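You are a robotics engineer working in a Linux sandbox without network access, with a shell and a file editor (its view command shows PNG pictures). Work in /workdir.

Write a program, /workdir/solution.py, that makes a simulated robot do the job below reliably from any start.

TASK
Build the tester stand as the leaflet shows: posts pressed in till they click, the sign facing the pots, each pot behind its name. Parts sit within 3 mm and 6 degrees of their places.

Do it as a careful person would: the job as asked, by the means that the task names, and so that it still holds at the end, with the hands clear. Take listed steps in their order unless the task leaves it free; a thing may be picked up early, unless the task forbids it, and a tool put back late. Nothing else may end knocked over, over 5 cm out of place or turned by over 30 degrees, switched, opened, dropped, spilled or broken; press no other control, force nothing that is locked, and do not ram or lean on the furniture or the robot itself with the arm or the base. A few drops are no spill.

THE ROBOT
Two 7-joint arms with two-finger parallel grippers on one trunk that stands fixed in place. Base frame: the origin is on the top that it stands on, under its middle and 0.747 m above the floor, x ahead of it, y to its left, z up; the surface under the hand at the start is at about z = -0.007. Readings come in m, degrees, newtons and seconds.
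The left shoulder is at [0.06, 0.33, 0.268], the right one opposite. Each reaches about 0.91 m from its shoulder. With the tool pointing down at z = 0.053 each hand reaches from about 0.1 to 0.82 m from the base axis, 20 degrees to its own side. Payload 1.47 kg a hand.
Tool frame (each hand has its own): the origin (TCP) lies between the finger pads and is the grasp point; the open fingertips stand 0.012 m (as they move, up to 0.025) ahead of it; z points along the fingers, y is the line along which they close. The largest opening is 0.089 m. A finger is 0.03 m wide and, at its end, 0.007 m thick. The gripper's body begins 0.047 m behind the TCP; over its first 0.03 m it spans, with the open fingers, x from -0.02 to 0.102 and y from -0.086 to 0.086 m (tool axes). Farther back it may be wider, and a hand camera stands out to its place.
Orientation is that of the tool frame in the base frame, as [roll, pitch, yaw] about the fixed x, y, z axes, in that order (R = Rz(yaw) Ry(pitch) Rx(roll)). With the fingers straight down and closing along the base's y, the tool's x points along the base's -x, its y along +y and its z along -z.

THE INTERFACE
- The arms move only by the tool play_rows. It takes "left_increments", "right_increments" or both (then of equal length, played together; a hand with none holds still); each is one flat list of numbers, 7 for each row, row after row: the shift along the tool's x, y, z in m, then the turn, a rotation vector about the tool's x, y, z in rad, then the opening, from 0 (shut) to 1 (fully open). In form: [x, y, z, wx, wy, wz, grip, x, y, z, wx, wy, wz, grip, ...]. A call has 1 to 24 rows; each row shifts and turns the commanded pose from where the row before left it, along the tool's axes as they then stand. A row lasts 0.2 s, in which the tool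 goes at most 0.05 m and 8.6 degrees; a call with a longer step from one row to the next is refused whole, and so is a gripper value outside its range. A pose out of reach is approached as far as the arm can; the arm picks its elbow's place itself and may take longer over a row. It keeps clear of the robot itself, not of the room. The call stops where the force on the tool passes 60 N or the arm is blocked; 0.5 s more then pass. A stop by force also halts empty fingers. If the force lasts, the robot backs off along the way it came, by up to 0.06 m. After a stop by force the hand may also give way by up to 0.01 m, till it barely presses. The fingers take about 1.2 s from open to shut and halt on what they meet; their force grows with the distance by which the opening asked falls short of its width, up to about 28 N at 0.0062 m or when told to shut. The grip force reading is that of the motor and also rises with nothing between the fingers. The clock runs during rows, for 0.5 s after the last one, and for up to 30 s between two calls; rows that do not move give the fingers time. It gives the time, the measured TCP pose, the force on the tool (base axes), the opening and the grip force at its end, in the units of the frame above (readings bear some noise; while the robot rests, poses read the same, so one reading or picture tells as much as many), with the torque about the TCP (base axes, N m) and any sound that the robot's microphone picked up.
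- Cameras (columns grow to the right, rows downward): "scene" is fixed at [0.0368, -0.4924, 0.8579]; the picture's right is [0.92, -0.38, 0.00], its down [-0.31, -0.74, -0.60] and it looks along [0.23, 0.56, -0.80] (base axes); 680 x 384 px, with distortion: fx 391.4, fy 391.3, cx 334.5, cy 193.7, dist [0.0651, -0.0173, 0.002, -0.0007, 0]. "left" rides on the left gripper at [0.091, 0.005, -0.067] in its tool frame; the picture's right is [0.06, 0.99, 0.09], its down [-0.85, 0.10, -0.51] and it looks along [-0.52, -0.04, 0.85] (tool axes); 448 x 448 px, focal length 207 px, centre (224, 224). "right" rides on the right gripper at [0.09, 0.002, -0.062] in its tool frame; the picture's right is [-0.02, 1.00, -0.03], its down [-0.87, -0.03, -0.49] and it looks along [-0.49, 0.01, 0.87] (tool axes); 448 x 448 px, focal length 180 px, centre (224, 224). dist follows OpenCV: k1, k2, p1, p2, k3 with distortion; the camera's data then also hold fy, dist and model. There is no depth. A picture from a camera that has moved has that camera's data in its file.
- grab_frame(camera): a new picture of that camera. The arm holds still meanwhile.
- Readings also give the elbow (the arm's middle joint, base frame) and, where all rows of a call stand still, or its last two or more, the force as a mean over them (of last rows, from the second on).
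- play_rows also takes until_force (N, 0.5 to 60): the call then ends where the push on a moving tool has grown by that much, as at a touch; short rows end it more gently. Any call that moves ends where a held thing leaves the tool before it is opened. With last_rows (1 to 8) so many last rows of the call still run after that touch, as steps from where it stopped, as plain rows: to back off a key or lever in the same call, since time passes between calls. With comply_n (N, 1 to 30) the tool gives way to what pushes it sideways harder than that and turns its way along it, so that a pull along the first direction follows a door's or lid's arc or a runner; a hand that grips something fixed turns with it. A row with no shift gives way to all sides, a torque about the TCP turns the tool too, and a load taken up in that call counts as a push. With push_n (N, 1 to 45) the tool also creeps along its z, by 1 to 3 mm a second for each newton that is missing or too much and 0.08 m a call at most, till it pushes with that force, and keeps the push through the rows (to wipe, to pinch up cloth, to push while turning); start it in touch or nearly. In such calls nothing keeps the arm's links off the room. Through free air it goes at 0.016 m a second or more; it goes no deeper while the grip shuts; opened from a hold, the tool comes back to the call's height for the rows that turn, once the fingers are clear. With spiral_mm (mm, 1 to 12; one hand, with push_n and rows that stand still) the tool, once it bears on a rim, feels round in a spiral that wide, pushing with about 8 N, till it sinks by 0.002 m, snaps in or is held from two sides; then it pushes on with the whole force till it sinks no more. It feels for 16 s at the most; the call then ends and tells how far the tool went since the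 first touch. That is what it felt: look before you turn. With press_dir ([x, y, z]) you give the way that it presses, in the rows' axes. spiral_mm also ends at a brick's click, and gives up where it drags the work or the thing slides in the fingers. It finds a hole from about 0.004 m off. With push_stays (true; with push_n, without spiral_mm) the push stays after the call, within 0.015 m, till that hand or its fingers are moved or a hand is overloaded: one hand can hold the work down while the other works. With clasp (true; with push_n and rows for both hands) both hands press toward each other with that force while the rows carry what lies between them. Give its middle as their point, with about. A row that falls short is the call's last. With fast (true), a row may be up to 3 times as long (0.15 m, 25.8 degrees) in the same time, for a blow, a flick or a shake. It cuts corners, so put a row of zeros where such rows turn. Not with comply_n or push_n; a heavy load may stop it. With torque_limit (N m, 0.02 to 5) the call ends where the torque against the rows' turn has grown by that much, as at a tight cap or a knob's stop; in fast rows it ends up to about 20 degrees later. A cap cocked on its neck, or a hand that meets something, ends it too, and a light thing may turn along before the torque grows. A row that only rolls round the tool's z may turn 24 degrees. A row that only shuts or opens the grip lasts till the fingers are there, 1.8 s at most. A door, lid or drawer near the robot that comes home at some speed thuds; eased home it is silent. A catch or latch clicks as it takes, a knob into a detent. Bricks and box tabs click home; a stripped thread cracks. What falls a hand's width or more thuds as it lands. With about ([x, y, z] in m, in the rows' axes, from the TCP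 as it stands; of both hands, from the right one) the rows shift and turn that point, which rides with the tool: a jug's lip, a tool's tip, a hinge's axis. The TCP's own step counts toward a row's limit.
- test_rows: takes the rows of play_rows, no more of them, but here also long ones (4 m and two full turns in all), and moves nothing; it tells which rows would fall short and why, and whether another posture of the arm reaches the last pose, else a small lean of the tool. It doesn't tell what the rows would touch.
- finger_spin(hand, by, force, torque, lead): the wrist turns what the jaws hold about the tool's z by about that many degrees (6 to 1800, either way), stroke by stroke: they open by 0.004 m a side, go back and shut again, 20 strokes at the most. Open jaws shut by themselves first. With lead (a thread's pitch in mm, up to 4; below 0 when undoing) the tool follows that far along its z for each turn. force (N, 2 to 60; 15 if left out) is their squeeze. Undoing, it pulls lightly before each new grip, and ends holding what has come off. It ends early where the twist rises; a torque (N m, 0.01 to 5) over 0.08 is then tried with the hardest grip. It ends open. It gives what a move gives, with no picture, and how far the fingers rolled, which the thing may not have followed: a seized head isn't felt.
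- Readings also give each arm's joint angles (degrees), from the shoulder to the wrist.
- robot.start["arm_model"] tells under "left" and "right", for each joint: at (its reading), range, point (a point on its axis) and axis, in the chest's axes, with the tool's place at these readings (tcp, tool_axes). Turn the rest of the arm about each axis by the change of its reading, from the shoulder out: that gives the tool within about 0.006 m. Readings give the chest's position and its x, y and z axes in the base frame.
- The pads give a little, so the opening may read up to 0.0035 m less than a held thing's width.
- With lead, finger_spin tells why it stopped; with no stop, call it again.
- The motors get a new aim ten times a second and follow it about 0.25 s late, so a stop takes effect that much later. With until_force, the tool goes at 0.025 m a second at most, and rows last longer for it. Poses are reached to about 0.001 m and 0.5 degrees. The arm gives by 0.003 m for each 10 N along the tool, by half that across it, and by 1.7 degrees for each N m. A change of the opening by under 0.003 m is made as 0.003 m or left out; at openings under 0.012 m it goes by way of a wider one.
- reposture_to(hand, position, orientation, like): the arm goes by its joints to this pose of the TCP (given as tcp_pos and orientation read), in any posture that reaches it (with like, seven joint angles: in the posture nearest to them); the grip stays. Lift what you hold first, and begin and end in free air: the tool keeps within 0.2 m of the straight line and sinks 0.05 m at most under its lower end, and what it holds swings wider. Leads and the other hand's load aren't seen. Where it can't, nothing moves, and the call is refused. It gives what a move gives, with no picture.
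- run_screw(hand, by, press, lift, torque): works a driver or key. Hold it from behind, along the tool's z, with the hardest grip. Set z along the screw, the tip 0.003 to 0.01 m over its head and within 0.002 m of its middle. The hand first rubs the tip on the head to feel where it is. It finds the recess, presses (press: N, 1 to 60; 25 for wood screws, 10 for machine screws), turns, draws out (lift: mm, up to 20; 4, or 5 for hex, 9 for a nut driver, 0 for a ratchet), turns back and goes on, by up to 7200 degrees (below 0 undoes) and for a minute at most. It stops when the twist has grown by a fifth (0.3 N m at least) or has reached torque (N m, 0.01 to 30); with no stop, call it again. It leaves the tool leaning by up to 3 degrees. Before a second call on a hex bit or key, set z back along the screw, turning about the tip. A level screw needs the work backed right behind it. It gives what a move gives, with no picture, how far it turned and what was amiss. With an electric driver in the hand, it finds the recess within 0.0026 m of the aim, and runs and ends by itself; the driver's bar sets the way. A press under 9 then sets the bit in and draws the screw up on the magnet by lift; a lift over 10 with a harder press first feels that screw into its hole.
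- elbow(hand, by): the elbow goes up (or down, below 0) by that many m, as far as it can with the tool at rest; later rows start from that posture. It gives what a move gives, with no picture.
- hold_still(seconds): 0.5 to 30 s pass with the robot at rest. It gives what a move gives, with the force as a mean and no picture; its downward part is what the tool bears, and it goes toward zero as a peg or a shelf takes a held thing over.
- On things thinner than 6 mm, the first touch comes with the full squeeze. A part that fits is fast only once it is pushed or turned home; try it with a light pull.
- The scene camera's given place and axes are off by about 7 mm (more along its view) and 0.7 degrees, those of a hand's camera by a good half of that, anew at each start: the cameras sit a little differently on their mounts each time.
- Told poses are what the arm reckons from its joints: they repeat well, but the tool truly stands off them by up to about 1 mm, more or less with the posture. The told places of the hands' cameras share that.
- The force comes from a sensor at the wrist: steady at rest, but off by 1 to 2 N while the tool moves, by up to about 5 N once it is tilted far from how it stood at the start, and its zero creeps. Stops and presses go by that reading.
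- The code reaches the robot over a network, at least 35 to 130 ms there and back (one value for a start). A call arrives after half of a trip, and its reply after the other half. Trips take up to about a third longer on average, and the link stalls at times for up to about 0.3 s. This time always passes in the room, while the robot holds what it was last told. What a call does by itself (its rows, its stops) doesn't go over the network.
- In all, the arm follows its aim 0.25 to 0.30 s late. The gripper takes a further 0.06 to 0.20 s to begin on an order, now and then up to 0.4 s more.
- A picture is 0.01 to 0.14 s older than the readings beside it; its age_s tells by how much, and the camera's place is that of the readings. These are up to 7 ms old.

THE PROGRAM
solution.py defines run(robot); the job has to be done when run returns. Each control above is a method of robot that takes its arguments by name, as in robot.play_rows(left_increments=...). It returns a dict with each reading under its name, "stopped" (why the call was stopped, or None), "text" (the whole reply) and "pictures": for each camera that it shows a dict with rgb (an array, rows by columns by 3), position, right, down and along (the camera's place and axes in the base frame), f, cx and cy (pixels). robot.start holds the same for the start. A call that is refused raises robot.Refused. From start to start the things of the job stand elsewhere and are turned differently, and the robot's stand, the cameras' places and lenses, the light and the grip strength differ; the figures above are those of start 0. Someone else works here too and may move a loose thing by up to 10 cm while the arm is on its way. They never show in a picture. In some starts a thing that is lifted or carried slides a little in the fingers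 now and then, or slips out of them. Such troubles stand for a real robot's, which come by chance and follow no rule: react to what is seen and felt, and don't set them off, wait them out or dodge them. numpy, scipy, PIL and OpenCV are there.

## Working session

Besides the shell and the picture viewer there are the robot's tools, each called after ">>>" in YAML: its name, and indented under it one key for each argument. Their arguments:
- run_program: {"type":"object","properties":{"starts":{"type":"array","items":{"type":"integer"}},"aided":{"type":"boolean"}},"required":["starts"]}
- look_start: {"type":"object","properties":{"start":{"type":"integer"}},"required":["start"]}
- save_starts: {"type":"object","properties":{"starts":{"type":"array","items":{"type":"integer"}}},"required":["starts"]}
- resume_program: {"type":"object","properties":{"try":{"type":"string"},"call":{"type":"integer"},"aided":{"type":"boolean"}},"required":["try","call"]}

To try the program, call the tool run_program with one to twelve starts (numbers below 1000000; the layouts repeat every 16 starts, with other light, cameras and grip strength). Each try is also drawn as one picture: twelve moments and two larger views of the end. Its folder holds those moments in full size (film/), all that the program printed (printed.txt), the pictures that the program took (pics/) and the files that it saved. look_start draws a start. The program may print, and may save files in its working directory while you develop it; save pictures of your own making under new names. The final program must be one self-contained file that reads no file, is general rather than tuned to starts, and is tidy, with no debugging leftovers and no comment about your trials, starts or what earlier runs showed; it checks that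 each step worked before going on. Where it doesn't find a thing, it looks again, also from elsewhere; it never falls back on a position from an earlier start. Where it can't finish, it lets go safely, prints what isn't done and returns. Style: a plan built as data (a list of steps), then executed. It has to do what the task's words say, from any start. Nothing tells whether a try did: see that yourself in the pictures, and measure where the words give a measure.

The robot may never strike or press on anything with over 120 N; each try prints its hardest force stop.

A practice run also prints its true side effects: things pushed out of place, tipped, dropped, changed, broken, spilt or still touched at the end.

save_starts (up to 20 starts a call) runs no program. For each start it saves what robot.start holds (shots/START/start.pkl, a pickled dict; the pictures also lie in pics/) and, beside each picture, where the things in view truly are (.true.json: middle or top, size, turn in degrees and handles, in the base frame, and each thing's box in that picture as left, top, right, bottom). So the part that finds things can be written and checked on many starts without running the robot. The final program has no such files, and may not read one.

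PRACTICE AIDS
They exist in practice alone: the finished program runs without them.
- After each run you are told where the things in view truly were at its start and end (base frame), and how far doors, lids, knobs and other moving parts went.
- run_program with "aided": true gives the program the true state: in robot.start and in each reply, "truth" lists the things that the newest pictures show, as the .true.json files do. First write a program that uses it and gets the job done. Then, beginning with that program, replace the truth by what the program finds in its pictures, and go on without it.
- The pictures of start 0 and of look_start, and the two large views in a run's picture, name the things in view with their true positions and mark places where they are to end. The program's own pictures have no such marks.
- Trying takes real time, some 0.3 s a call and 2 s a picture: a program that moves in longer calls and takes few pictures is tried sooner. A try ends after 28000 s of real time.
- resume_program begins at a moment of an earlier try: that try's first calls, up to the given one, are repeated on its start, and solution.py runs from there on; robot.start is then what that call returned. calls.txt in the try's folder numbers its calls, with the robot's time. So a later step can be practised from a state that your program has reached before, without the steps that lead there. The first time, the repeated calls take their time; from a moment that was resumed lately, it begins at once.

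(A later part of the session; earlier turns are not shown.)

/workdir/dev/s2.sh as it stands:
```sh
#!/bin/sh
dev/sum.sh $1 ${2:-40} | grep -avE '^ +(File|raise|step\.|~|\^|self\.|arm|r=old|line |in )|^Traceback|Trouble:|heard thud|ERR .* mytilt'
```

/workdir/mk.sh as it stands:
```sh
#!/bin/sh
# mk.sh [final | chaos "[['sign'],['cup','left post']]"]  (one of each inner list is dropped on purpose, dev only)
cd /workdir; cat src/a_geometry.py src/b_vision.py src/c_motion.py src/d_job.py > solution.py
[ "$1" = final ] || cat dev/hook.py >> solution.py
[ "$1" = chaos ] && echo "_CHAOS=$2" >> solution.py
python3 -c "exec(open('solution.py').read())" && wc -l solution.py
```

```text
                                                                                                                                                                                                                                                                                                                                                                                                                                                                                                                                                                                                                                                                                                                                                                                                                                                                                                                                                                                                                                                                                                                                                                                                                                                                                                                                                                                                                                                                                                                                                                                                                                                                                                                                                                               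                                                                                                                                                                                                                                                                                                                                                                                                                                                                                                                                                                                                                                                                                                                                                                                                                   .

start 123: the program ran to its end; ended at 665 s after 485 calls; force stops 0; side effects: none; picture: runs/029_start123/film.png
truly, at the start (base frame, m): top shelf middle [0.211, 0.341, 0.021], turned 110.0 degrees; sign middle [0.31, 0.289, 0.044], turned 95.0 degrees; spatula cup middle [0.197, -0.229, 0.026], turned -2.0 degrees; lemongrass tester middle [0.223, -0.381, 0.023], turned 2.0 degrees; turmeric tester middle [0.196, -0.308, 0.023], turned -57.0 degrees; vanilla tester middle [0.333, -0.367, 0.023], turned -168.0 degrees; post middle [0.317, -0.23, 0.044], turned -87.0 degrees; post middle [0.32, -0.296, 0.044], turned 133.0 degrees; tester stand leaflet middle [0.498, -0.01, 0.142], turned -92.0 degrees; tester stand base middle [0.224, -0.025, 0.007], turned -89.0 degrees; tester pot tray middle [0.26, -0.298, 0.008], turned -87.0 degrees; ribbon reel middle [0.522, -0.408, 0.012], turned -106.0 degrees; tester board tray middle [0.25, 0.284, 0.007], turned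 -85.0 degrees; card pack middle [0.604, -0.313, 0.015], turned -96.0 degrees; twine spool middle [0.639, -0.505, 0.043], turned -65.0 degrees
truly, at the end (base frame, m): top shelf middle [0.27, -0.024, 0.073], turned -89.0 degrees; sign middle [0.269, 0.006, 0.106], turned -89.0 degrees; spatula cup middle [0.271, -0.076, 0.079], turned -99.0 degrees; lemongrass tester middle [0.196, 0.05, 0.024], turned -174.0 degrees; turmeric tester middle [0.198, -0.025, 0.024], turned 76.0 degrees; vanilla tester middle [0.199, -0.101, 0.024], turned 2.0 degrees; post middle [0.268, 0.072, 0.041], turned -70.0 degrees; post middle [0.272, -0.12, 0.041], turned -160.0 degrees
                                                                                                                                                                                                                                                                                                                                                                                                                                                                                                                                                                                                                                                                                                                                                                                                                                                                                                                                                                                                                                                                                                                                                                                                                                                                                                                                                                                                                                                                                                                                                                                                                                                                                                                                                                                        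                                                                                                                                                                                                                                                                                                                                                                                                                                                                                                                                                                                                                                                                                                                                                                                                          .

start 124: the program ran to its end; ended at 606 s after 439 calls; force stops 0; side effects: none; picture: runs/029_start124/film.png
truly, at the start (base frame, m): top shelf middle [0.268, 0.36, 0.013], turned 103.0 degrees; sign middle [0.391, 0.283, 0.034], turned 86.0 degrees; spatula cup middle [0.253, -0.175, 0.017], turned 135.0 degrees; lemongrass tester middle [0.264, -0.257, 0.015], turned -104.0 degrees; turmeric tester middle [0.256, -0.315, 0.015], turned 49.0 degrees; vanilla tester middle [0.319, -0.334, 0.015], turned 145.0 degrees; post middle [0.334, -0.219, 0.029], turned -56.0 degrees; post middle [0.375, -0.248, 0.009], turned -161.0 degrees; tester stand leaflet middle [0.538, -0.013, 0.125], turned -93.0 degrees; tester pot tray middle [0.295, -0.256, 0.001], turned -98.0 degrees; tester stand base middle [0.284, -0.008, 0.0], turned -93.0 degrees; tester board tray middle [0.335, 0.286, 0.0], turned -94.0 degrees; ribbon reel middle [0.59, -0.441, 0.005], turned -56.0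 degrees; card pack middle [0.645, -0.339, 0.008], turned -130.0 degrees
truly, at the end (base frame, m): top shelf middle [0.327, -0.011, 0.06], turned -93.0 degrees; sign middle [0.328, 0.017, 0.091], turned -93.0 degrees; spatula cup middle [0.325, -0.059, 0.066], turned 33.0 degrees; lemongrass tester middle [0.262, 0.063, 0.016], turned 31.0 degrees; turmeric tester middle [0.259, -0.006, 0.016], turned -152.0 degrees; vanilla tester middle [0.256, -0.076, 0.016], turned -49.0 degrees; post middle [0.331, 0.078, 0.031], turned -23.0 degrees; post middle [0.322, -0.099, 0.031], turned 135.0 degrees
                                                                                                                                                                                                                                                                                                                                                                                                                                                                                                                                                                                                                                                                                                                                                                                                                                                                                                                                                                                                                                                                                                                                                                                                                                                                                                                                                                                                                                                                                                                                                                                                                                                                                                                                                                                                                                                            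                                                                                                                                                                                                                                                                                                                                                                                                                                                                                                                                                                                                                                                                                                                                      .

start 125: the program ran to its end; ended at 644 s after 453 calls; force stops 0; side effects: none; picture: runs/029_start125/film.png
truly, at the start (base frame, m): top shelf middle [0.27, 0.278, 0.015], turned -96.0 degrees; sign middle [0.375, 0.266, 0.037], turned -96.0 degrees; spatula cup middle [0.231, -0.22, 0.02], turned 61.0 degrees; lemongrass tester middle [0.235, -0.335, 0.017], turned -137.0 degrees; turmeric tester middle [0.215, -0.285, 0.017], turned 152.0 degrees; vanilla tester middle [0.304, -0.366, 0.017], turned 29.0 degrees; post middle [0.325, -0.224, 0.037], turned 151.0 degrees; post middle [0.318, -0.285, 0.037], turned -96.0 degrees; tester stand leaflet middle [0.523, -0.022, 0.131], turned -97.0 degrees; tester stand base middle [0.266, -0.01, 0.002], turned -96.0 degrees; ribbon reel middle [0.526, -0.454, 0.007], turned -115.0 degrees; card pack middle [0.598, -0.327, 0.01], turned -99.0 degrees; twine spool middle [0.613, -0.568, 0.037], turned -95.0 degrees; tester board tray middle [0.318, 0.273, 0.003], turned -96.0 degrees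; tester pot tray middle [0.261, -0.279, 0.004], turned -96.0 degrees; mailer bundle middle [0.673, 0.346, 0.015], turned -94.0 degrees
truly, at the end (base frame, m): top shelf middle [0.31, -0.015, 0.064], turned -96.0 degrees; sign middle [0.313, 0.014, 0.096], turned -96.0 degrees; spatula cup middle [0.305, -0.064, 0.07], turned -56.0 degrees; lemongrass tester middle [0.249, 0.063, 0.018], turned 58.0 degrees; turmeric tester middle [0.242, -0.008, 0.018], turned -63.0 degrees; post middle [0.319, 0.075, 0.035], turned 161.0 degrees; post middle [0.299, -0.105, 0.035], turned -87.0 degrees
                                                                                                                                                                                                                                                                                                                                                                                                                                                                                                                                                                                                                                                                                                                                                                                                                                                                                                                                                                                                                                                                                                                                                                                                                                                                                                                                                                                                                                                                                                                                                                                                                                                                                                                                                                                                                                                                  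                                                                                                                                                                                                                                                                                                                                                                                                                                                                                                                                                                                                                                                                                                                                .

start 126: the program ran to its end; ended at 825 s after 540 calls; force stops 0; side effects: none; picture: runs/029_start126/film.png
truly, at the start (base frame, m): top shelf middle [0.217, 0.299, 0.015], turned -86.0 degrees; sign middle [0.322, 0.306, 0.037], turned 94.0 degrees; spatula cup middle [0.381, -0.325, 0.019], turned -123.0 degrees; lemongrass tester middle [0.25, -0.332, 0.017], turned -161.0 degrees; turmeric tester middle [0.252, -0.26, 0.017], turned 133.0 degrees; vanilla tester middle [0.26, -0.204, 0.017], turned -50.0 degrees; post middle [0.362, -0.189, 0.037], turned -84.0 degrees; post middle [0.369, -0.251, 0.037], turned -84.0 degrees; tester stand leaflet middle [0.517, 0.019, 0.116], turned -90.0 degrees; tester pot tray middle [0.312, -0.257, 0.003], turned -84.0 degrees; ribbon reel middle [0.61, -0.376, 0.007], turned -101.0 degrees; tester stand base middle [0.266, 0.014, 0.001], turned -86.0 degrees; card pack middle [0.626, -0.238, 0.01], turned -54.0 degrees; twine spool middle [0.701, -0.462, 0.033], turned -73.0 degrees
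truly, at the end (base frame, m): top shelf middle [0.308, 0.018, 0.064], turned -85.0 degrees; sign middle [0.306, 0.047, 0.095], turned -85.0 degrees; spatula cup middle [0.313, -0.032, 0.07], turned 147.0 degrees; lemongrass tester middle [0.234, 0.085, 0.018], turned 5.0 degrees; turmeric tester middle [0.239, 0.012, 0.018], turned -56.0 degrees; vanilla tester middle [0.246, -0.059, 0.018], turned 77.0 degrees; post middle [0.316, -0.072, 0.034], turned -97.0 degrees; post middle [0.302, 0.109, 0.034], turned -82.0 degrees
                                                                                                                                                                                                                                                                                                                                                                                                                                                                                                                                                                                                                                                                                                                                                                                                                                                                                                                                                                                                                                                                                                                                                                                                                                                                                                                                                                                                                                                                                                                                                                                                                                                                                                                                                                                                                                                                                                                                         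                                                                                                                                                                                                                                                                                                                                                                                                                                                                                                                                                                                                                                                         .

start 127: the program ran to its end; ended at 647 s after 464 calls; force stops 0; side effects: none; picture: runs/029_start127/film.png
truly, at the start (base frame, m): top shelf middle [0.198, 0.251, 0.015], turned -88.0 degrees; sign middle [0.336, 0.24, 0.038], turned 86.0 degrees; spatula cup middle [0.268, -0.378, 0.019], turned 92.0 degrees; lemongrass tester middle [0.23, -0.314, 0.017], turned 53.0 degrees; turmeric tester middle [0.218, -0.244, 0.017], turned 174.0 degrees; vanilla tester middle [0.341, -0.351, 0.017], turned 64.0 degrees; post middle [0.342, -0.229, 0.039], turned 111.0 degrees; post middle [0.348, -0.298, 0.039], turned -85.0 degrees; tester stand leaflet middle [0.511, -0.035, 0.126], turned -86.0 degrees; tester stand base middle [0.242, -0.034, 0.0], turned -88.0 degrees; twine spool middle [0.626, -0.532, 0.036], turned -92.0 degrees; ribbon reel middle [0.566, -0.425, 0.005], turned -68.0 degrees; mould base middle [0.569, -0.021, 0.639], turned -88.0 degrees; tester pot tray middle [0.284, -0.303, 0.001], turned -85.0 degrees; tester board tray middle [0.251, 0.253, 0.0], turned -88.0 degrees; card pack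 middle [0.629, -0.314, 0.007], turned -95.0 degrees
truly, at the end (base frame, m): top shelf middle [0.29, -0.032, 0.069], turned -88.0 degrees; sign middle [0.289, 0.0, 0.104], turned -87.0 degrees; spatula cup middle [0.292, -0.086, 0.076], turned 25.0 degrees; lemongrass tester middle [0.211, 0.045, 0.018], turned -153.0 degrees; turmeric tester middle [0.215, -0.035, 0.018], turned -39.0 degrees; vanilla tester middle [0.218, -0.114, 0.018], turned -102.0 degrees; post middle [0.286, 0.069, 0.036], turned 134.0 degrees
                                                                                                                                                                                                                                                                                                                                                                                                                                                                                                                                                                                                                                                                                                                                                                                                                                                                                                                                                                                                                                                                                                                                                                                                                                                                                                                                                                                                                                                                                                                                                                                                                                                                                                                                                                                                                                                                                                                                          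                                                                                                                                                                                                                                                                                                                                                                                                                                                                                                                                                                                                                                                        .

start 128: the program ran to its end; ended at 709 s after 504 calls; force stops 0; side effects: none; picture: runs/029_start128/film.png
truly, at the start (base frame, m): top shelf middle [0.23, 0.391, 0.014], turned -102.0 degrees; sign middle [0.315, 0.327, 0.036], turned 95.0 degrees; spatula cup middle [0.274, -0.172, 0.019], turned 69.0 degrees; lemongrass tester middle [0.366, -0.281, 0.016], turned 27.0 degrees; turmeric tester middle [0.285, -0.299, 0.016], turned -152.0 degrees; vanilla tester middle [0.255, -0.235, 0.016], turned 177.0 degrees; post middle [0.36, -0.171, 0.036], turned -82.0 degrees; post middle [0.344, -0.223, 0.031], turned 10.0 degrees; tester stand leaflet middle [0.531, 0.034, 0.127], turned -81.0 degrees; twine spool middle [0.659, -0.453, 0.039], turned -118.0 degrees; ribbon reel middle [0.665, -0.345, 0.008], turned -74.0 degrees; card pack middle [0.655, -0.231, 0.008], turned -90.0 degrees; tester stand base middle [0.248, 0.017, 0.001], turned -83.0 degrees; tester pot tray middle [0.313, -0.239, 0.003], turned -82.0 degrees; tester board tray middle [0.259, 0.322, 0.002], turned -85.0 degrees
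truly, at the end (base frame, m): top shelf middle [0.291, 0.022, 0.063], turned -83.0 degrees; sign middle [0.288, 0.05, 0.094], turned -83.0 degrees; spatula cup middle [0.298, -0.027, 0.069], turned -47.0 degrees; lemongrass tester middle [0.215, 0.085, 0.017], turned -146.0 degrees; turmeric tester middle [0.223, 0.015, 0.017], turned 26.0 degrees; vanilla tester middle [0.233, -0.055, 0.017], turned -42.0 degrees; post middle [0.281, 0.111, 0.033], turned -55.0 degrees; post middle [0.302, -0.067, 0.033], turned 35.0 degrees
                                                                                                                                                                                                                                                                                                                                                                                                                                                                                                                                                                                                                                                                                                                                                                                                                                                                                                                                                                                                                                                                                                                                                                                                                                                                                                                                                                                                                                                                                                                                                                                                                                                                                                                                                                                                                                                                                                                                       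                                                                                                                                                                                                                                                                                                                                                                                                                                                                                                                                                                                                                                                           .

start 129: the program ran to its end; ended at 672 s after 503 calls; force stops 0; side effects: none; picture: runs/029_start129/film.png
truly, at the start (base frame, m): top shelf middle [0.145, 0.48, 0.013], turned -169.0 degrees; sign middle [0.307, 0.431, 0.037], turned 97.0 degrees; spatula cup middle [0.362, -0.192, 0.019], turned 146.0 degrees; lemongrass tester middle [0.3, -0.188, 0.016], turned 59.0 degrees; turmeric tester middle [0.279, -0.058, 0.016], turned -64.0 degrees; vanilla tester middle [0.282, -0.133, 0.016], turned -33.0 degrees; post middle [0.343, -0.053, 0.007], turned -117.0 degrees; post middle [0.378, -0.115, 0.037], turned -84.0 degrees; tester stand leaflet middle [0.506, 0.186, 0.126], turned -85.0 degrees; tester pot tray middle [0.318, -0.121, 0.002], turned -84.0 degrees; tester stand base middle [0.26, 0.137, 0.0], turned -83.0 degrees; tester board tray middle [0.247, 0.425, 0.001], turned -83.0 degrees; card pack middle [0.664, -0.138, 0.007], turned -97.0 degrees; ribbon reel middle [0.625, -0.245, 0.005], turned -95.0 degrees
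truly, at the end (base frame, m): top shelf middle [0.307, 0.142, 0.066], turned -83.0 degrees; sign middle [0.303, 0.173, 0.099], turned -83.0 degrees; spatula cup middle [0.313, 0.091, 0.072], turned 41.0 degrees; lemongrass tester middle [0.225, 0.209, 0.017], turned 174.0 degrees; turmeric tester middle [0.234, 0.134, 0.017], turned 90.0 degrees; vanilla tester middle [0.243, 0.059, 0.017], turned 108.0 degrees; post middle [0.318, 0.048, 0.034], turned 75.0 degrees; post middle [0.296, 0.238, 0.034], turned -72.0 degrees; tester board tray middle [0.247, 0.424, 0.001], turned -83.0 degrees
                                                                                                                                                                                                                                                                                                                                                                                                                                                                                                                                                                                                                                                                                                                                                                                                                                                                                                                                                                                                                                                                                                                                                                                                                                                                                                                                                                                                                                                                                                                                                                                                                                                                                                                                                                                                                                                                     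                                                                                                                                                                                                                                                                                                                                                                                                                                                                                                                                                                                                                                                                                                                             .

start 130: the program ran to its end; ended at 666 s after 465 calls; force stops 0; side effects: none; picture: runs/029_start130/film.png
truly, at the start (base frame, m): top shelf middle [0.153, 0.509, 0.016], turned 14.0 degrees; sign middle [0.319, 0.501, 0.046], turned 98.0 degrees; spatula cup middle [0.268, -0.049, 0.027], turned 118.0 degrees; lemongrass tester middle [0.254, -0.201, 0.024], turned 159.0 degrees; turmeric tester middle [0.251, -0.12, 0.024], turned 72.0 degrees; vanilla tester middle [0.369, -0.195, 0.024], turned 58.0 degrees; post middle [0.367, -0.044, 0.046], turned -88.0 degrees; post middle [0.369, -0.112, 0.046], turned -85.0 degrees; tester stand leaflet middle [0.52, 0.179, 0.138], turned -84.0 degrees; tester pot tray middle [0.307, -0.115, 0.009], turned -88.0 degrees; card pack middle [0.666, -0.11, 0.014], turned -94.0 degrees; tester board tray middle [0.257, 0.492, 0.008], turned -82.0 degrees; tester stand base middle [0.254, 0.149, 0.007], turned -84.0 degrees; ribbon reel middle [0.584, -0.242, 0.013], turned -55.0 degrees; mailer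 bundle middle [0.555, 0.586, 0.021], turned -73.0 degrees; twine spool middle [0.679, -0.283, 0.044], turned -80.0 degrees
truly, at the end (base frame, m): top shelf middle [0.302, 0.155, 0.076], turned -84.0 degrees; sign middle [0.299, 0.187, 0.11], turned -84.0 degrees; spatula cup middle [0.307, 0.102, 0.082], turned 22.0 degrees; lemongrass tester middle [0.219, 0.226, 0.025], turned -78.0 degrees; turmeric tester middle [0.227, 0.148, 0.025], turned -154.0 degrees; vanilla tester middle [0.236, 0.069, 0.025], turned -121.0 degrees; post middle [0.292, 0.254, 0.043], turned -64.0 degrees; post middle [0.312, 0.056, 0.043], turned -64.0 degrees; tester board tray middle [0.257, 0.492, 0.008], turned -82.0 degrees
                                                                                                                                                                                                                                                                                                                                                                                                                                                                                                                                                                                                                                                                                                                                                                                                                                                                                                                                                                                                                                                                                                                                                                                                                                                                                                                                                                                                                                                                                                                                                                                                                                                                                                                                      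                                                                                                                                                                                                                                                                                                                                                                                                                                                                                                                                                                                                                                                                                                                                                                                                                                                            .

start 131: the program ran to its end; ended at 642 s after 460 calls; force stops 0; side effects: none; picture: runs/029_start131/film.png
truly, at the start (base frame, m): top shelf middle [0.184, 0.444, 0.01], turned 178.0 degrees; sign middle [0.357, 0.415, 0.04], turned 92.0 degrees; spatula cup middle [0.345, -0.281, 0.021], turned 53.0 degrees; lemongrass tester middle [0.244, -0.178, 0.018], turned 13.0 degrees; turmeric tester middle [0.235, -0.276, 0.018], turned -30.0 degrees; vanilla tester middle [0.248, -0.104, 0.018], turned -105.0 degrees; post middle [0.354, -0.12, 0.04], turned -88.0 degrees; post middle [0.326, -0.201, 0.009], turned -158.0 degrees; tester stand leaflet middle [0.542, 0.119, 0.13], turned -89.0 degrees; tester pot tray middle [0.294, -0.191, 0.003], turned -88.0 degrees; tester stand base middle [0.262, 0.087, 0.001], turned -88.0 degrees; ribbon reel middle [0.585, -0.302, 0.006], turned -82.0 degrees; card pack middle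 [0.625, -0.172, 0.007], turned -83.0 degrees; twine spool middle [0.68, -0.404, 0.037], turned -123.0 degrees
truly, at the end (base frame, m): top shelf middle [0.311, 0.09, 0.07], turned -88.0 degrees; sign middle [0.31, 0.121, 0.104], turned -88.0 degrees; spatula cup middle [0.313, 0.035, 0.077], turned -34.0 degrees; lemongrass tester middle [0.232, 0.166, 0.019], turned 149.0 degrees; turmeric tester middle [0.235, 0.086, 0.019], turned 112.0 degrees; vanilla tester middle [0.238, 0.008, 0.019], turned 77.0 degrees; post middle [0.307, 0.189, 0.037], turned -66.0 degrees; post middle [0.314, -0.011, 0.037], turned 75.0 degrees; tester board tray middle [0.292, 0.413, 0.002], turned -88.0 degrees
                                                                                                                                                                                                                                                                                                                                                                                                                                                                                                                                                                                                                                                                                                                                                                                                                                                                                                                                                                                                                                                                                                                                                                                                                                                                                                                                                                                                                                                                                                                                                                                                                                                                                                                                                       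                                                                                                                                                                                                                                                                                                                                                                                                                                                                                                                                                                                                                                                                                                                                                                                                                                           .
```

```bash
cd /workdir && dev/s2.sh 029 && cat dev/sum.sh
```

```text
== 029_start120  built.  worst 1.7 [] 2 482|634 
== 029_start121  built.  worst 1.2 [] 2 455|637 
== 029_start122  built.  worst 1.8 [] 2 533|763 
150|207  choose right [377.4 -10.4 29.3] yaw 10 tilt 0 cost 1.9 open 39 STOPOVER [283.0 144.6 21.2] yaw 0.0 tilt 90.0
469|673 REFUSED reposture_to 
== 029_start123  built.  worst 0.9 [] 2 485|665 
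== 029_start124  built.  worst 1.5 [] 2 439|606 
72|92 survey right missing ['right post']
== 029_start125  built.  worst 1.0 [] 2 453|644 
== 029_start126  built.  worst 1.7 [] 2 540|825 
the turmeric pot slipped out; looking again
401|580  choose right [243.0 15.4 41.6] yaw 6 tilt 14 cost 1.4 open 57 STOPOVER [311.0 -314.0 18.4] yaw 0.0 tilt 90.0
== 029_start127  built.  worst 1.6 [] 2 464|647 
== 029_start128  built.  worst 1.7 [] 2 504|709 
== 029_start129  built.  worst 1.3 [] 2 502|672 
400|536 REFUSED reposture_to 
== 029_start130  built.  worst 1.4 [] 2 465|666 
367|527   LOST sign v86
== 029_start131  built.  worst 1.7 [] 2 460|642 
131|174   LOST right post v33
#!/bin/sh
# dev/sum.sh 015 : oddities of each try
for d in runs/$1_start*; do echo "== ${d#runs/} $(grep -aE 'is built|end, cpu|FINAL' $d/printed.txt | tr '\n' ' ' | sed -E 's/The tester stand is//; s/[0-9]+\|[0-9]+ FINAL//; s/end, cpu.*//')"; grep -avE 'FINAL|inspect|choose [a-z]+ \[[^S]*$|picked|lower|push went|heard snap|ERR \[-?[01]\.. -?[01]\.. -?[01]\..\].*mytilt|missing \[\]|calibrated|host True|is built|end, cpu|^\.|^ *$|Not done|holder|stopped stopped' $d/printed.txt | sed -E 's/hold (v[0-9+]+) .* slid/hold \1 slid/; s/; the commanded pose is now the measured one//; s/tyaw [-0-9.]+ //; s/it found no way.*//; s/the (left|right) arm stopped: stopped//' | grep -av 'slid.*[0-9]  mytilt' | cut -c1-140 | head -${2:-14}; done
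```

```bash
cd /workdir && export OPENBLAS_NUM_THREADS=1 && ./mk.sh final && awk 'length>120{print FILENAME": "FNR}' solution.py; grep -n -iE 'truth|open\(|pickle|hook|chaos|debug|start [0-9]|trial' solution.py; python3 -m pyflakes solution.py 2>&1 | head; cp solution.py dev/final_030.py
```

```text
2005 solution.py
python3.13: No module named pyflakes
```

>>> run_program:
  starts: [132,133,134,135,136,137,138,139,140,141,142,143]

```text
start 132: the program ran to its end; ended at 670 s after 494 calls; force stops 0; side effects: none; picture: runs/030_start132/film.png
truly, at the start (base frame, m): top shelf middle [0.184, 0.501, 0.013], turned -163.0 degrees; sign middle [0.336, 0.459, 0.041], turned 90.0 degrees; spatula cup middle [0.31, -0.2, 0.021], turned 38.0 degrees; lemongrass tester middle [0.226, -0.128, 0.018], turned -162.0 degrees; turmeric tester middle [0.223, -0.069, 0.018], turned -102.0 degrees; vanilla tester middle [0.208, -0.22, 0.018], turned 159.0 degrees; post middle [0.33, -0.066, 0.041], turned -93.0 degrees; post middle [0.326, -0.135, 0.041], turned -93.0 degrees; tester stand leaflet middle [0.523, 0.158, 0.12], turned -89.0 degrees; tester stand base middle [0.242, 0.142, 0.001], turned -91.0 degrees; tester board tray middle [0.272, 0.46, 0.002], turned -90.0 degrees; tester pot tray middle [0.262, -0.132, 0.003], turned -93.0 degrees; card pack middle [0.588, -0.146, 0.009], turned -63.0 degrees; mailer bundle middle [0.589, 0.541, 0.012], turned -109.0 degrees
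truly, at the end (base frame, m): top shelf middle [0.291, 0.141, 0.071], turned -91.0 degrees; sign middle [0.291, 0.173, 0.106], turned -91.0 degrees; spatula cup middle [0.291, 0.086, 0.078], turned -62.0 degrees; lemongrass tester middle [0.216, 0.222, 0.019], turned -42.0 degrees; turmeric tester middle [0.214, 0.142, 0.019], turned -25.0 degrees; vanilla tester middle [0.215, 0.061, 0.019], turned -76.0 degrees; post middle [0.293, 0.242, 0.038], turned -63.0 degrees; post middle [0.29, 0.039, 0.038], turned -65.0 degrees; tester board tray middle [0.272, 0.46, 0.002], turned -90.0 degrees
The tester stand is built.

start 133: the program ran to its end; ended at 647 s after 492 calls; force stops 0; side effects: none; picture: runs/030_start133/film.png
truly, at the start (base frame, m): top shelf middle [0.199, 0.371, 0.018], turned -93.0 degrees; sign middle [0.305, 0.366, 0.04], turned 87.0 degrees; spatula cup middle [0.158, -0.23, 0.023], turned 149.0 degrees; lemongrass tester middle [0.17, -0.109, 0.02], turned 128.0 degrees; turmeric tester middle [0.183, -0.178, 0.02], turned -149.0 degrees; vanilla tester middle [0.275, -0.237, 0.02], turned -175.0 degrees; post middle [0.281, -0.129, 0.036], turned -157.0 degrees; post middle [0.274, -0.167, 0.04], turned -21.0 degrees; tester stand leaflet middle [0.49, 0.09, 0.124], turned -86.0 degrees; card pack middle [0.547, -0.204, 0.012], turned -130.0 degrees; ribbon reel middle [0.512, -0.343, 0.01], turned -92.0 degrees; tester stand base middle [0.213, 0.083, 0.005], turned -93.0 degrees; tester pot tray middle [0.216, -0.165, 0.006], turned -92.0 degrees; twine spool middle [0.554, -0.447, 0.042], turned -112.0 degrees; tester board tray middle [0.247, 0.369, 0.005], turned -93.0 degrees
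truly, at the end (base frame, m): top shelf middle [0.259, 0.079, 0.067], turned -92.0 degrees; sign middle [0.26, 0.108, 0.099], turned -92.0 degrees; spatula cup middle [0.257, 0.029, 0.074], turned 33.0 degrees; lemongrass tester middle [0.192, 0.155, 0.021], turned -142.0 degrees; turmeric tester middle [0.189, 0.084, 0.021], turned -22.0 degrees; vanilla tester middle [0.186, 0.01, 0.021], turned -1.0 degrees; post middle [0.255, -0.011, 0.038], turned -144.0 degrees; post middle [0.263, 0.171, 0.038], turned -21.0 degrees
The tester stand is built.

start 134: the program ran to its end; ended at 694 s after 474 calls; force stops 0; side effects: none; picture: runs/030_start134/film.png
truly, at the start (base frame, m): top shelf middle [0.226, 0.347, 0.015], turned -91.0 degrees; sign middle [0.329, 0.344, 0.037], turned 89.0 degrees; spatula cup middle [0.228, -0.279, 0.019], turned 27.0 degrees; lemongrass tester middle [0.234, -0.159, 0.017], turned -157.0 degrees; turmeric tester middle [0.335, -0.279, 0.017], turned -73.0 degrees; vanilla tester middle [0.244, -0.219, 0.017], turned -23.0 degrees; post middle [0.328, -0.156, 0.037], turned -180.0 degrees; post middle [0.327, -0.217, 0.037], turned -90.0 degrees; tester stand leaflet middle [0.509, 0.046, 0.118], turned -97.0 degrees; ribbon reel middle [0.533, -0.345, 0.008], turned -129.0 degrees; tester pot tray middle [0.271, -0.217, 0.003], turned -90.0 degrees; card pack middle [0.6, -0.248, 0.009], turned -121.0 degrees; twine spool middle [0.65, -0.441, 0.037], turned -63.0 degrees; tester stand base middle [0.247, 0.059, 0.002], turned -91.0 degrees; mailer bundle middle [0.6, 0.423, 0.016], turned -90.0 degrees
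truly, at the end (base frame, m): top shelf middle [0.289, 0.059, 0.063], turned -92.0 degrees; sign middle [0.29, 0.087, 0.094], turned -91.0 degrees; spatula cup middle [0.288, 0.011, 0.069], turned -71.0 degrees; lemongrass tester middle [0.223, 0.13, 0.018], turned -14.0 degrees; turmeric tester middle [0.222, 0.06, 0.018], turned 89.0 degrees; vanilla tester middle [0.22, -0.011, 0.018], turned 115.0 degrees; post middle [0.292, 0.147, 0.034], turned -151.0 degrees; post middle [0.287, -0.031, 0.034], turned -91.0 degrees
the lemongrass pot seems to have moved; looking again
The tester stand is built.

start 135: the program ran to its end; ended at 640 s after 480 calls; force stops 0; side effects: none; picture: runs/030_start135/film.png
truly, at the start (base frame, m): top shelf middle [0.241, 0.44, 0.014], turned -150.0 degrees; sign middle [0.39, 0.368, 0.035], turned 84.0 degrees; spatula cup middle [0.268, -0.113, 0.019], turned 22.0 degrees; lemongrass tester middle [0.257, -0.171, 0.017], turned -97.0 degrees; turmeric tester middle [0.252, -0.255, 0.017], turned -150.0 degrees; vanilla tester middle [0.333, -0.238, 0.017], turned -121.0 degrees; post middle [0.334, -0.107, 0.032], turned -120.0 degrees; post middle [0.381, -0.169, 0.01], turned -179.0 degrees; tester pot tray middle [0.296, -0.18, 0.003], turned -94.0 degrees; tester stand leaflet middle [0.552, 0.045, 0.124], turned -91.0 degrees; card pack middle [0.619, -0.249, 0.01], turned -109.0 degrees; ribbon reel middle [0.56, -0.343, 0.008], turned -123.0 degrees; tester stand base middle [0.273, 0.086, 0.002], turned -94.0 degrees; twine spool middle [0.582, -0.445, 0.039], turned -68.0 degrees; tester board tray middle [0.319, 0.38, 0.002], turned -96.0 degrees
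truly, at the end (base frame, m): top shelf middle [0.316, 0.084, 0.064], turned -94.0 degrees; sign middle [0.318, 0.113, 0.095], turned -93.0 degrees; spatula cup middle [0.313, 0.035, 0.07], turned 166.0 degrees; lemongrass tester middle [0.251, 0.159, 0.018], turned 41.0 degrees; turmeric tester middle [0.248, 0.088, 0.018], turned 8.0 degrees; vanilla tester middle [0.244, 0.016, 0.018], turned 37.0 degrees; post middle [0.322, 0.174, 0.034], turned -92.0 degrees; post middle [0.311, -0.007, 0.034], turned 116.0 degrees
The tester stand is built.

start 136: the program ran to its end; ended at 614 s after 461 calls; force stops 0; side effects: none; picture: runs/030_start136/film.png
truly, at the start (base frame, m): top shelf middle [0.223, 0.44, 0.014], turned 155.0 degrees; sign middle [0.383, 0.392, 0.043], turned 85.0 degrees; spatula cup middle [0.221, -0.097, 0.025], turned 116.0 degrees; lemongrass tester middle [0.23, -0.248, 0.022], turned 25.0 degrees; turmeric tester middle [0.235, -0.171, 0.022], turned 123.0 degrees; vanilla tester middle [0.333, -0.227, 0.022], turned 76.0 degrees; post middle [0.351, -0.107, 0.043], turned 27.0 degrees; post middle [0.347, -0.172, 0.043], turned -93.0 degrees; tester stand leaflet middle [0.54, 0.083, 0.141], turned -94.0 degrees; tester pot tray middle [0.287, -0.169, 0.008], turned -93.0 degrees; tester board tray middle [0.323, 0.397, 0.006], turned -95.0 degrees; card pack middle [0.618, -0.234, 0.013], turned -119.0 degrees; ribbon reel middle [0.567, -0.336, 0.01], turned -95.0 degrees; mailer bundle middle [0.639, 0.47, 0.019], turned -93.0 degrees; tester stand base middle [0.269, 0.101, 0.006], turned -93.0 degrees; twine spool middle [0.648, -0.409, 0.042], turned -115.0 degrees
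truly, at the end (base frame, m): top shelf middle [0.316, 0.101, 0.072], turned -93.0 degrees; sign middle [0.317, 0.131, 0.105], turned -93.0 degrees; spatula cup middle [0.314, 0.049, 0.078], turned 59.0 degrees; lemongrass tester middle [0.246, 0.179, 0.023], turned 180.0 degrees; turmeric tester middle [0.242, 0.104, 0.023], turned -100.0 degrees; vanilla tester middle [0.239, 0.028, 0.023], turned -139.0 degrees; post middle [0.32, 0.196, 0.04], turned 60.0 degrees; post middle [0.311, 0.005, 0.04], turned -73.0 degrees
The tester stand is built.

start 137: the program ran to its end; ended at 630 s after 455 calls; force stops 0; side effects: none; picture: runs/030_start137/film.png
truly, at the start (base frame, m): top shelf middle [0.216, 0.446, 0.016], turned -86.0 degrees; sign middle [0.317, 0.388, 0.038], turned 94.0 degrees; spatula cup middle [0.275, -0.242, 0.02], turned 105.0 degrees; lemongrass tester middle [0.355, -0.252, 0.018], turned 87.0 degrees; turmeric tester middle [0.267, -0.096, 0.018], turned -147.0 degrees; vanilla tester middle [0.247, -0.179, 0.018], turned -25.0 degrees; post middle [0.357, -0.139, 0.033], turned 112.0 degrees; post middle [0.362, -0.173, 0.038], turned -67.0 degrees; tester stand leaflet middle [0.528, 0.108, 0.134], turned -89.0 degrees; tester pot tray middle [0.304, -0.174, 0.004], turned -90.0 degrees; card pack middle [0.631, -0.186, 0.011], turned -96.0 degrees; tester stand base middle [0.247, 0.076, 0.002], turned -86.0 degrees; ribbon reel middle [0.592, -0.304, 0.007], turned -34.0 degrees; tester board tray middle [0.26, 0.384, 0.003], turned -86.0 degrees; twine spool middle [0.604, -0.411, 0.035], turned -105.0 degrees; mailer bundle middle [0.585, 0.499, 0.017], turned -84.0 degrees
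truly, at the end (base frame, m): top shelf middle [0.291, 0.079, 0.065], turned -86.0 degrees; sign middle [0.289, 0.109, 0.097], turned -86.0 degrees; spatula cup middle [0.294, 0.029, 0.072], turned -4.0 degrees; lemongrass tester middle [0.216, 0.147, 0.019], turned -107.0 degrees; turmeric tester middle [0.221, 0.075, 0.019], turned 74.0 degrees; vanilla tester middle [0.226, 0.003, 0.019], turned 124.0 degrees; post middle [0.284, 0.171, 0.035], turned 75.0 degrees; post middle [0.297, -0.012, 0.035], turned -38.0 degrees; tester board tray middle [0.259, 0.384, 0.003], turned -86.0 degrees
The tester stand is built.

start 138: the program ran to its end; ended at 758 s after 544 calls; force stops 0; side effects: none; picture: runs/030_start138/film.png
truly, at the start (base frame, m): top shelf middle [0.157, 0.533, 0.014], turned -34.0 degrees; sign middle [0.29, 0.491, 0.039], turned 95.0 degrees; spatula cup middle [0.238, -0.008, 0.02], turned -18.0 degrees; lemongrass tester middle [0.253, -0.156, 0.017], turned 105.0 degrees; turmeric tester middle [0.233, -0.088, 0.017], turned -58.0 degrees; vanilla tester middle [0.368, -0.112, 0.017], turned -105.0 degrees; post middle [0.349, -0.018, 0.008], turned 105.0 degrees; post middle [0.352, -0.058, 0.039], turned -80.0 degrees; tester stand leaflet middle [0.514, 0.25, 0.131], turned -85.0 degrees; mailer bundle middle [0.56, 0.629, 0.013], turned -83.0 degrees; tester board tray middle [0.227, 0.485, 0.001], turned -85.0 degrees; tester pot tray middle [0.29, -0.069, 0.002], turned -80.0 degrees; card pack middle [0.629, -0.049, 0.007], turned -77.0 degrees; tester stand base middle [0.234, 0.198, 0.0], turned -85.0 degrees; ribbon reel middle [0.593, -0.18, 0.004], turned -31.0 degrees
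truly, at the end (base frame, m): top shelf middle [0.282, 0.202, 0.069], turned -85.0 degrees; sign middle [0.279, 0.233, 0.104], turned -85.0 degrees; spatula cup middle [0.287, 0.148, 0.076], turned -118.0 degrees; lemongrass tester middle [0.2, 0.274, 0.018], turned 67.0 degrees; turmeric tester middle [0.206, 0.194, 0.018], turned 82.0 degrees; vanilla tester middle [0.214, 0.117, 0.018], turned 74.0 degrees; post middle [0.291, 0.102, 0.036], turned 53.0 degrees; post middle [0.273, 0.302, 0.036], turned -38.0 degrees; tester board tray middle [0.226, 0.485, 0.001], turned -85.0 degrees
The tester stand is built.

start 139: the program ran to its end; ended at 709 s after 450 calls; force stops 0; side effects: none; picture: runs/030_start139/film.png
truly, at the start (base frame, m): top shelf middle [0.211, 0.341, 0.021], turned 110.0 degrees; sign middle [0.31, 0.289, 0.044], turned 95.0 degrees; spatula cup middle [0.197, -0.229, 0.026], turned -2.0 degrees; turmeric tester middle [0.196, -0.308, 0.023], turned -57.0 degrees; vanilla tester middle [0.333, -0.367, 0.023], turned -168.0 degrees; post middle [0.317, -0.23, 0.044], turned -87.0 degrees; post middle [0.32, -0.296, 0.044], turned 133.0 degrees; tester stand leaflet middle [0.498, -0.01, 0.142], turned -92.0 degrees; ribbon reel middle [0.522, -0.408, 0.012], turned -106.0 degrees; twine spool middle [0.639, -0.505, 0.043], turned -65.0 degrees; card pack middle [0.604, -0.313, 0.015], turned -96.0 degrees; tester pot tray middle [0.26, -0.298, 0.008], turned -87.0 degrees; tester stand base middle [0.224, -0.025, 0.007], turned -89.0 degrees
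truly, at the end (base frame, m): top shelf middle [0.271, -0.025, 0.073], turned -89.0 degrees; sign middle [0.271, 0.005, 0.106], turned -89.0 degrees; spatula cup middle [0.272, -0.077, 0.079], turned -101.0 degrees; lemongrass tester middle [0.198, 0.05, 0.024], turned -174.0 degrees; turmeric tester middle [0.037, 0.06, 0.019], turned 43.0 degrees; vanilla tester middle [0.333, -0.367, 0.023], turned -168.0 degrees; post middle [0.269, 0.071, 0.041], turned -65.0 degrees; post middle [0.273, -0.12, 0.041], turned -156.0 degrees
the turmeric pot slipped out; looking again
Broke off: no way was found to grip the turmeric pot.
Broke off: no way was found to grip the turmeric pot.
Not done: mount turmeric pot, mount vanilla pot, review base, park right, park left

start 140: the program ran to its end; ended at 753 s after 535 calls; force stops 0; side effects: none; picture: runs/030_start140/film.png
truly, at the start (base frame, m): top shelf middle [0.268, 0.36, 0.013], turned 103.0 degrees; sign middle [0.391, 0.283, 0.034], turned 86.0 degrees; spatula cup middle [0.253, -0.175, 0.017], turned 135.0 degrees; lemongrass tester middle [0.264, -0.257, 0.015], turned -104.0 degrees; turmeric tester middle [0.256, -0.315, 0.015], turned 49.0 degrees; vanilla tester middle [0.319, -0.334, 0.015], turned 145.0 degrees; post middle [0.334, -0.219, 0.029], turned -56.0 degrees; post middle [0.375, -0.248, 0.009], turned -161.0 degrees; tester stand leaflet middle [0.538, -0.013, 0.125], turned -93.0 degrees; tester pot tray middle [0.295, -0.256, 0.001], turned -98.0 degrees; tester stand base middle [0.284, -0.008, 0.0], turned -93.0 degrees; ribbon reel middle [0.59, -0.441, 0.005], turned -56.0 degrees; card pack middle [0.645, -0.339, 0.008], turned -130.0 degrees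; tester board tray middle [0.335, 0.286, 0.0], turned -94.0 degrees; twine spool middle [0.66, -0.522, 0.031], turned -75.0 degrees; face cloth middle [0.613, -0.279, 0.652], its own corners [[0.507, -0.29, 0.636], [0.605, -0.346, 0.636], [0.734, -0.278, 0.684], [0.586, -0.171, 0.637]], 35% lying open
truly, at the end (base frame, m): top shelf middle [0.327, -0.011, 0.06], turned -93.0 degrees; sign middle [0.328, 0.017, 0.091], turned -94.0 degrees; spatula cup middle [0.324, -0.06, 0.066], turned 13.0 degrees; lemongrass tester middle [0.264, 0.063, 0.016], turned 6.0 degrees; turmeric tester middle [0.26, -0.007, 0.016], turned -153.0 degrees; post middle [0.332, 0.078, 0.031], turned -24.0 degrees; post middle [0.322, -0.099, 0.031], turned 130.0 degrees
the cup seems to have moved; looking again
The tester stand is built.

start 141: the program ran to its end; ended at 741 s after 535 calls; force stops 0; side effects: none; picture: runs/030_start141/film.png
truly, at the start (base frame, m): top shelf middle [0.27, 0.278, 0.015], turned -96.0 degrees; sign middle [0.375, 0.266, 0.037], turned -96.0 degrees; spatula cup middle [0.231, -0.22, 0.02], turned 61.0 degrees; lemongrass tester middle [0.235, -0.335, 0.017], turned -137.0 degrees; turmeric tester middle [0.215, -0.285, 0.017], turned 152.0 degrees; vanilla tester middle [0.304, -0.366, 0.017], turned 29.0 degrees; post middle [0.325, -0.224, 0.037], turned 151.0 degrees; post middle [0.318, -0.285, 0.037], turned -96.0 degrees; tester stand leaflet middle [0.523, -0.022, 0.131], turned -97.0 degrees; ribbon reel middle [0.526, -0.454, 0.007], turned -115.0 degrees; card pack middle [0.598, -0.327, 0.01], turned -99.0 degrees; twine spool middle [0.613, -0.568, 0.037], turned -95.0 degrees; tester stand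 base middle [0.266, -0.01, 0.002], turned -96.0 degrees; tester board tray middle [0.318, 0.273, 0.003], turned -96.0 degrees; tester pot tray middle [0.261, -0.279, 0.004], turned -96.0 degrees; mailer bundle middle [0.673, 0.346, 0.015], turned -94.0 degrees
truly, at the end (base frame, m): top shelf middle [0.307, -0.014, 0.064], turned -96.0 degrees; sign middle [0.311, 0.014, 0.096], turned -96.0 degrees; spatula cup middle [0.302, -0.064, 0.07], turned -61.0 degrees; lemongrass tester middle [0.247, 0.065, 0.018], turned 53.0 degrees; turmeric tester middle [0.241, -0.007, 0.018], turned -60.0 degrees; vanilla tester middle [0.232, -0.078, 0.018], turned -162.0 degrees; post middle [0.318, 0.076, 0.035], turned -81.0 degrees
the shelf slipped out; looking again
The tester stand is built.

start 142: the program ran to its end; ended at 672 s after 478 calls; force stops 0; side effects: none; picture: runs/030_start142/film.png
truly, at the start (base frame, m): top shelf middle [0.217, 0.299, 0.015], turned -86.0 degrees; sign middle [0.322, 0.306, 0.037], turned 94.0 degrees; spatula cup middle [0.381, -0.325, 0.019], turned -123.0 degrees; lemongrass tester middle [0.25, -0.332, 0.017], turned -161.0 degrees; turmeric tester middle [0.252, -0.26, 0.017], turned 133.0 degrees; vanilla tester middle [0.26, -0.204, 0.017], turned -50.0 degrees; post middle [0.362, -0.189, 0.037], turned -84.0 degrees; post middle [0.369, -0.251, 0.037], turned -84.0 degrees; tester stand leaflet middle [0.517, 0.019, 0.116], turned -90.0 degrees; tester pot tray middle [0.312, -0.257, 0.003], turned -84.0 degrees; tester stand base middle [0.266, 0.014, 0.001], turned -86.0 degrees; card pack middle [0.626, -0.238, 0.01], turned -54.0 degrees; ribbon reel middle [0.61, -0.376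, 0.007], turned -101.0 degrees; twine spool middle [0.701, -0.462, 0.033], turned -73.0 degrees
truly, at the end (base frame, m): top shelf middle [0.309, 0.018, 0.064], turned -85.0 degrees; sign middle [0.307, 0.047, 0.095], turned -85.0 degrees; spatula cup middle [0.313, -0.031, 0.07], turned 150.0 degrees; lemongrass tester middle [0.234, 0.086, 0.018], turned 3.0 degrees; turmeric tester middle [0.24, 0.014, 0.018], turned -94.0 degrees; vanilla tester middle [0.245, -0.058, 0.018], turned 102.0 degrees; post middle [0.316, -0.072, 0.034], turned -100.0 degrees; post middle [0.301, 0.109, 0.034], turned 3.0 degrees
The tester stand is built.

start 143: the program ran to its end; ended at 624 s after 447 calls; force stops 0; side effects: none; picture: runs/030_start143/film.png
truly, at the start (base frame, m): top shelf middle [0.198, 0.251, 0.015], turned -88.0 degrees; sign middle [0.337, 0.239, 0.038], turned 86.0 degrees; spatula cup middle [0.268, -0.378, 0.019], turned 92.0 degrees; lemongrass tester middle [0.23, -0.314, 0.017], turned 53.0 degrees; turmeric tester middle [0.218, -0.244, 0.017], turned 174.0 degrees; vanilla tester middle [0.341, -0.351, 0.017], turned 64.0 degrees; post middle [0.342, -0.229, 0.039], turned 111.0 degrees; post middle [0.348, -0.298, 0.039], turned -85.0 degrees; tester stand leaflet middle [0.511, -0.035, 0.126], turned -86.0 degrees; tester stand base middle [0.242, -0.034, 0.0], turned -88.0 degrees; twine spool middle [0.626, -0.532, 0.036], turned -92.0 degrees; ribbon reel middle [0.566, -0.425, 0.005], turned -68.0 degrees; tester pot tray middle [0.284, -0.303, 0.001], turned -85.0 degrees; tester board tray middle [0.251, 0.253, 0.0], turned -88.0 degrees; card pack middle [0.629, -0.314, 0.007], turned -95.0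 degrees
truly, at the end (base frame, m): top shelf middle [0.292, -0.034, 0.069], turned -88.0 degrees; sign middle [0.291, -0.001, 0.104], turned -88.0 degrees; spatula cup middle [0.294, -0.088, 0.076], turned 26.0 degrees; turmeric tester middle [0.216, -0.036, 0.018], turned -42.0 degrees; vanilla tester middle [0.219, -0.116, 0.018], turned -98.0 degrees; post middle [0.287, 0.067, 0.036], turned 118.0 degrees; post middle [0.296, -0.134, 0.036], turned -104.0 degrees
The tester stand is built.
```

View /workdir/runs/030_start139/film.png

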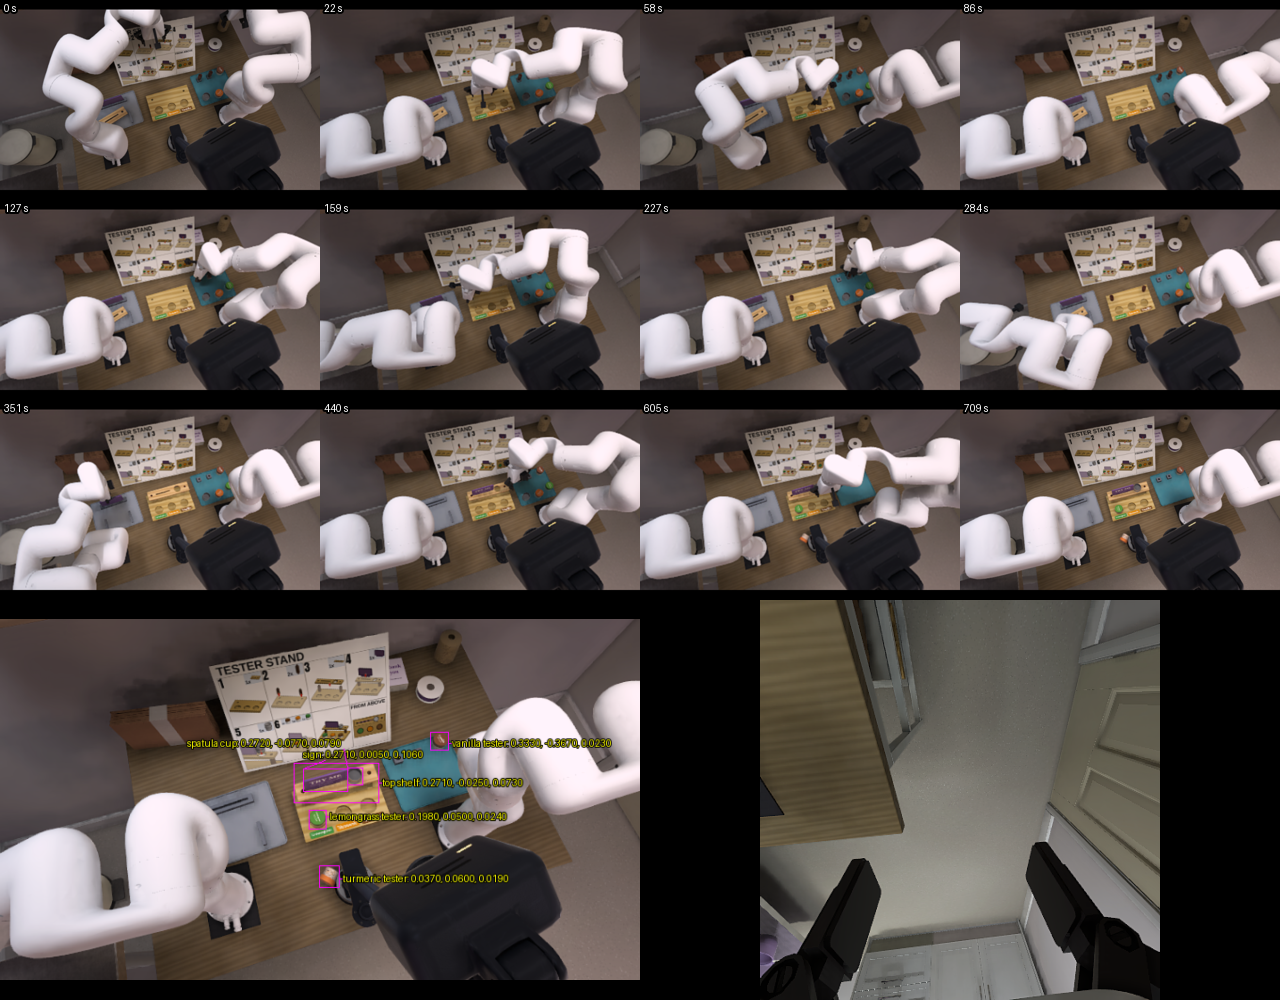

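```bash
cd /workdir; ls runs/030_start139 runs/030_start139/pics | tail -30; wc -l runs/030_start139/calls.txt; sed -n 355,385p runs/030_start139/calls.txt | cut -c1-160
```

```text
441_right.json
441_right.png
443_right.json
443_right.png
445_right.json
445_right.png
457_right.json
457_right.png
459_right.json
459_right.png
461_right.json
461_right.png
463_right.json
463_right.png
465_right.json
465_right.png
468_right.json
468_right.png
470_right.json
470_right.png
473_right.json
473_right.png
475_right.json
475_right.png
487_right.json
487_right.png
490_right.json
490_right.png
492_right.json
492_right.png
450 runs/030_start139/calls.txt
355 504.7 s play_rows
356 504.8 s grab_frame
357 508.8 s play_rows
358 510.1 s reposture_to
359 511.7 s reposture_to
360 513.1 s reposture_to
361 514.5 s reposture_to
362 516.1 s play_rows
363 516.2 s test_rows
364 516.3 s grab_frame
365 516.4 s grab_frame
366 517.8 s play_rows
367 518.8 s play_rows
368 521.8 s play_rows
369 523.1 s play_rows
370 525.6 s play_rows
371 526.6 s play_rows
372 528.0 s reposture_to
373 529.6 s play_rows
374 529.7 s grab_frame
375 530.8 s play_rows
376 533.5 s reposture_to
377 533.6 s grab_frame
378 536.3 s reposture_to
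379 537.4 s play_rows
380 537.6 s grab_frame
381 539.1 s play_rows
382 540.5 s reposture_to
383 541.9 s reposture_to
384 543.2 s reposture_to
385 544.6 s play_rows
```

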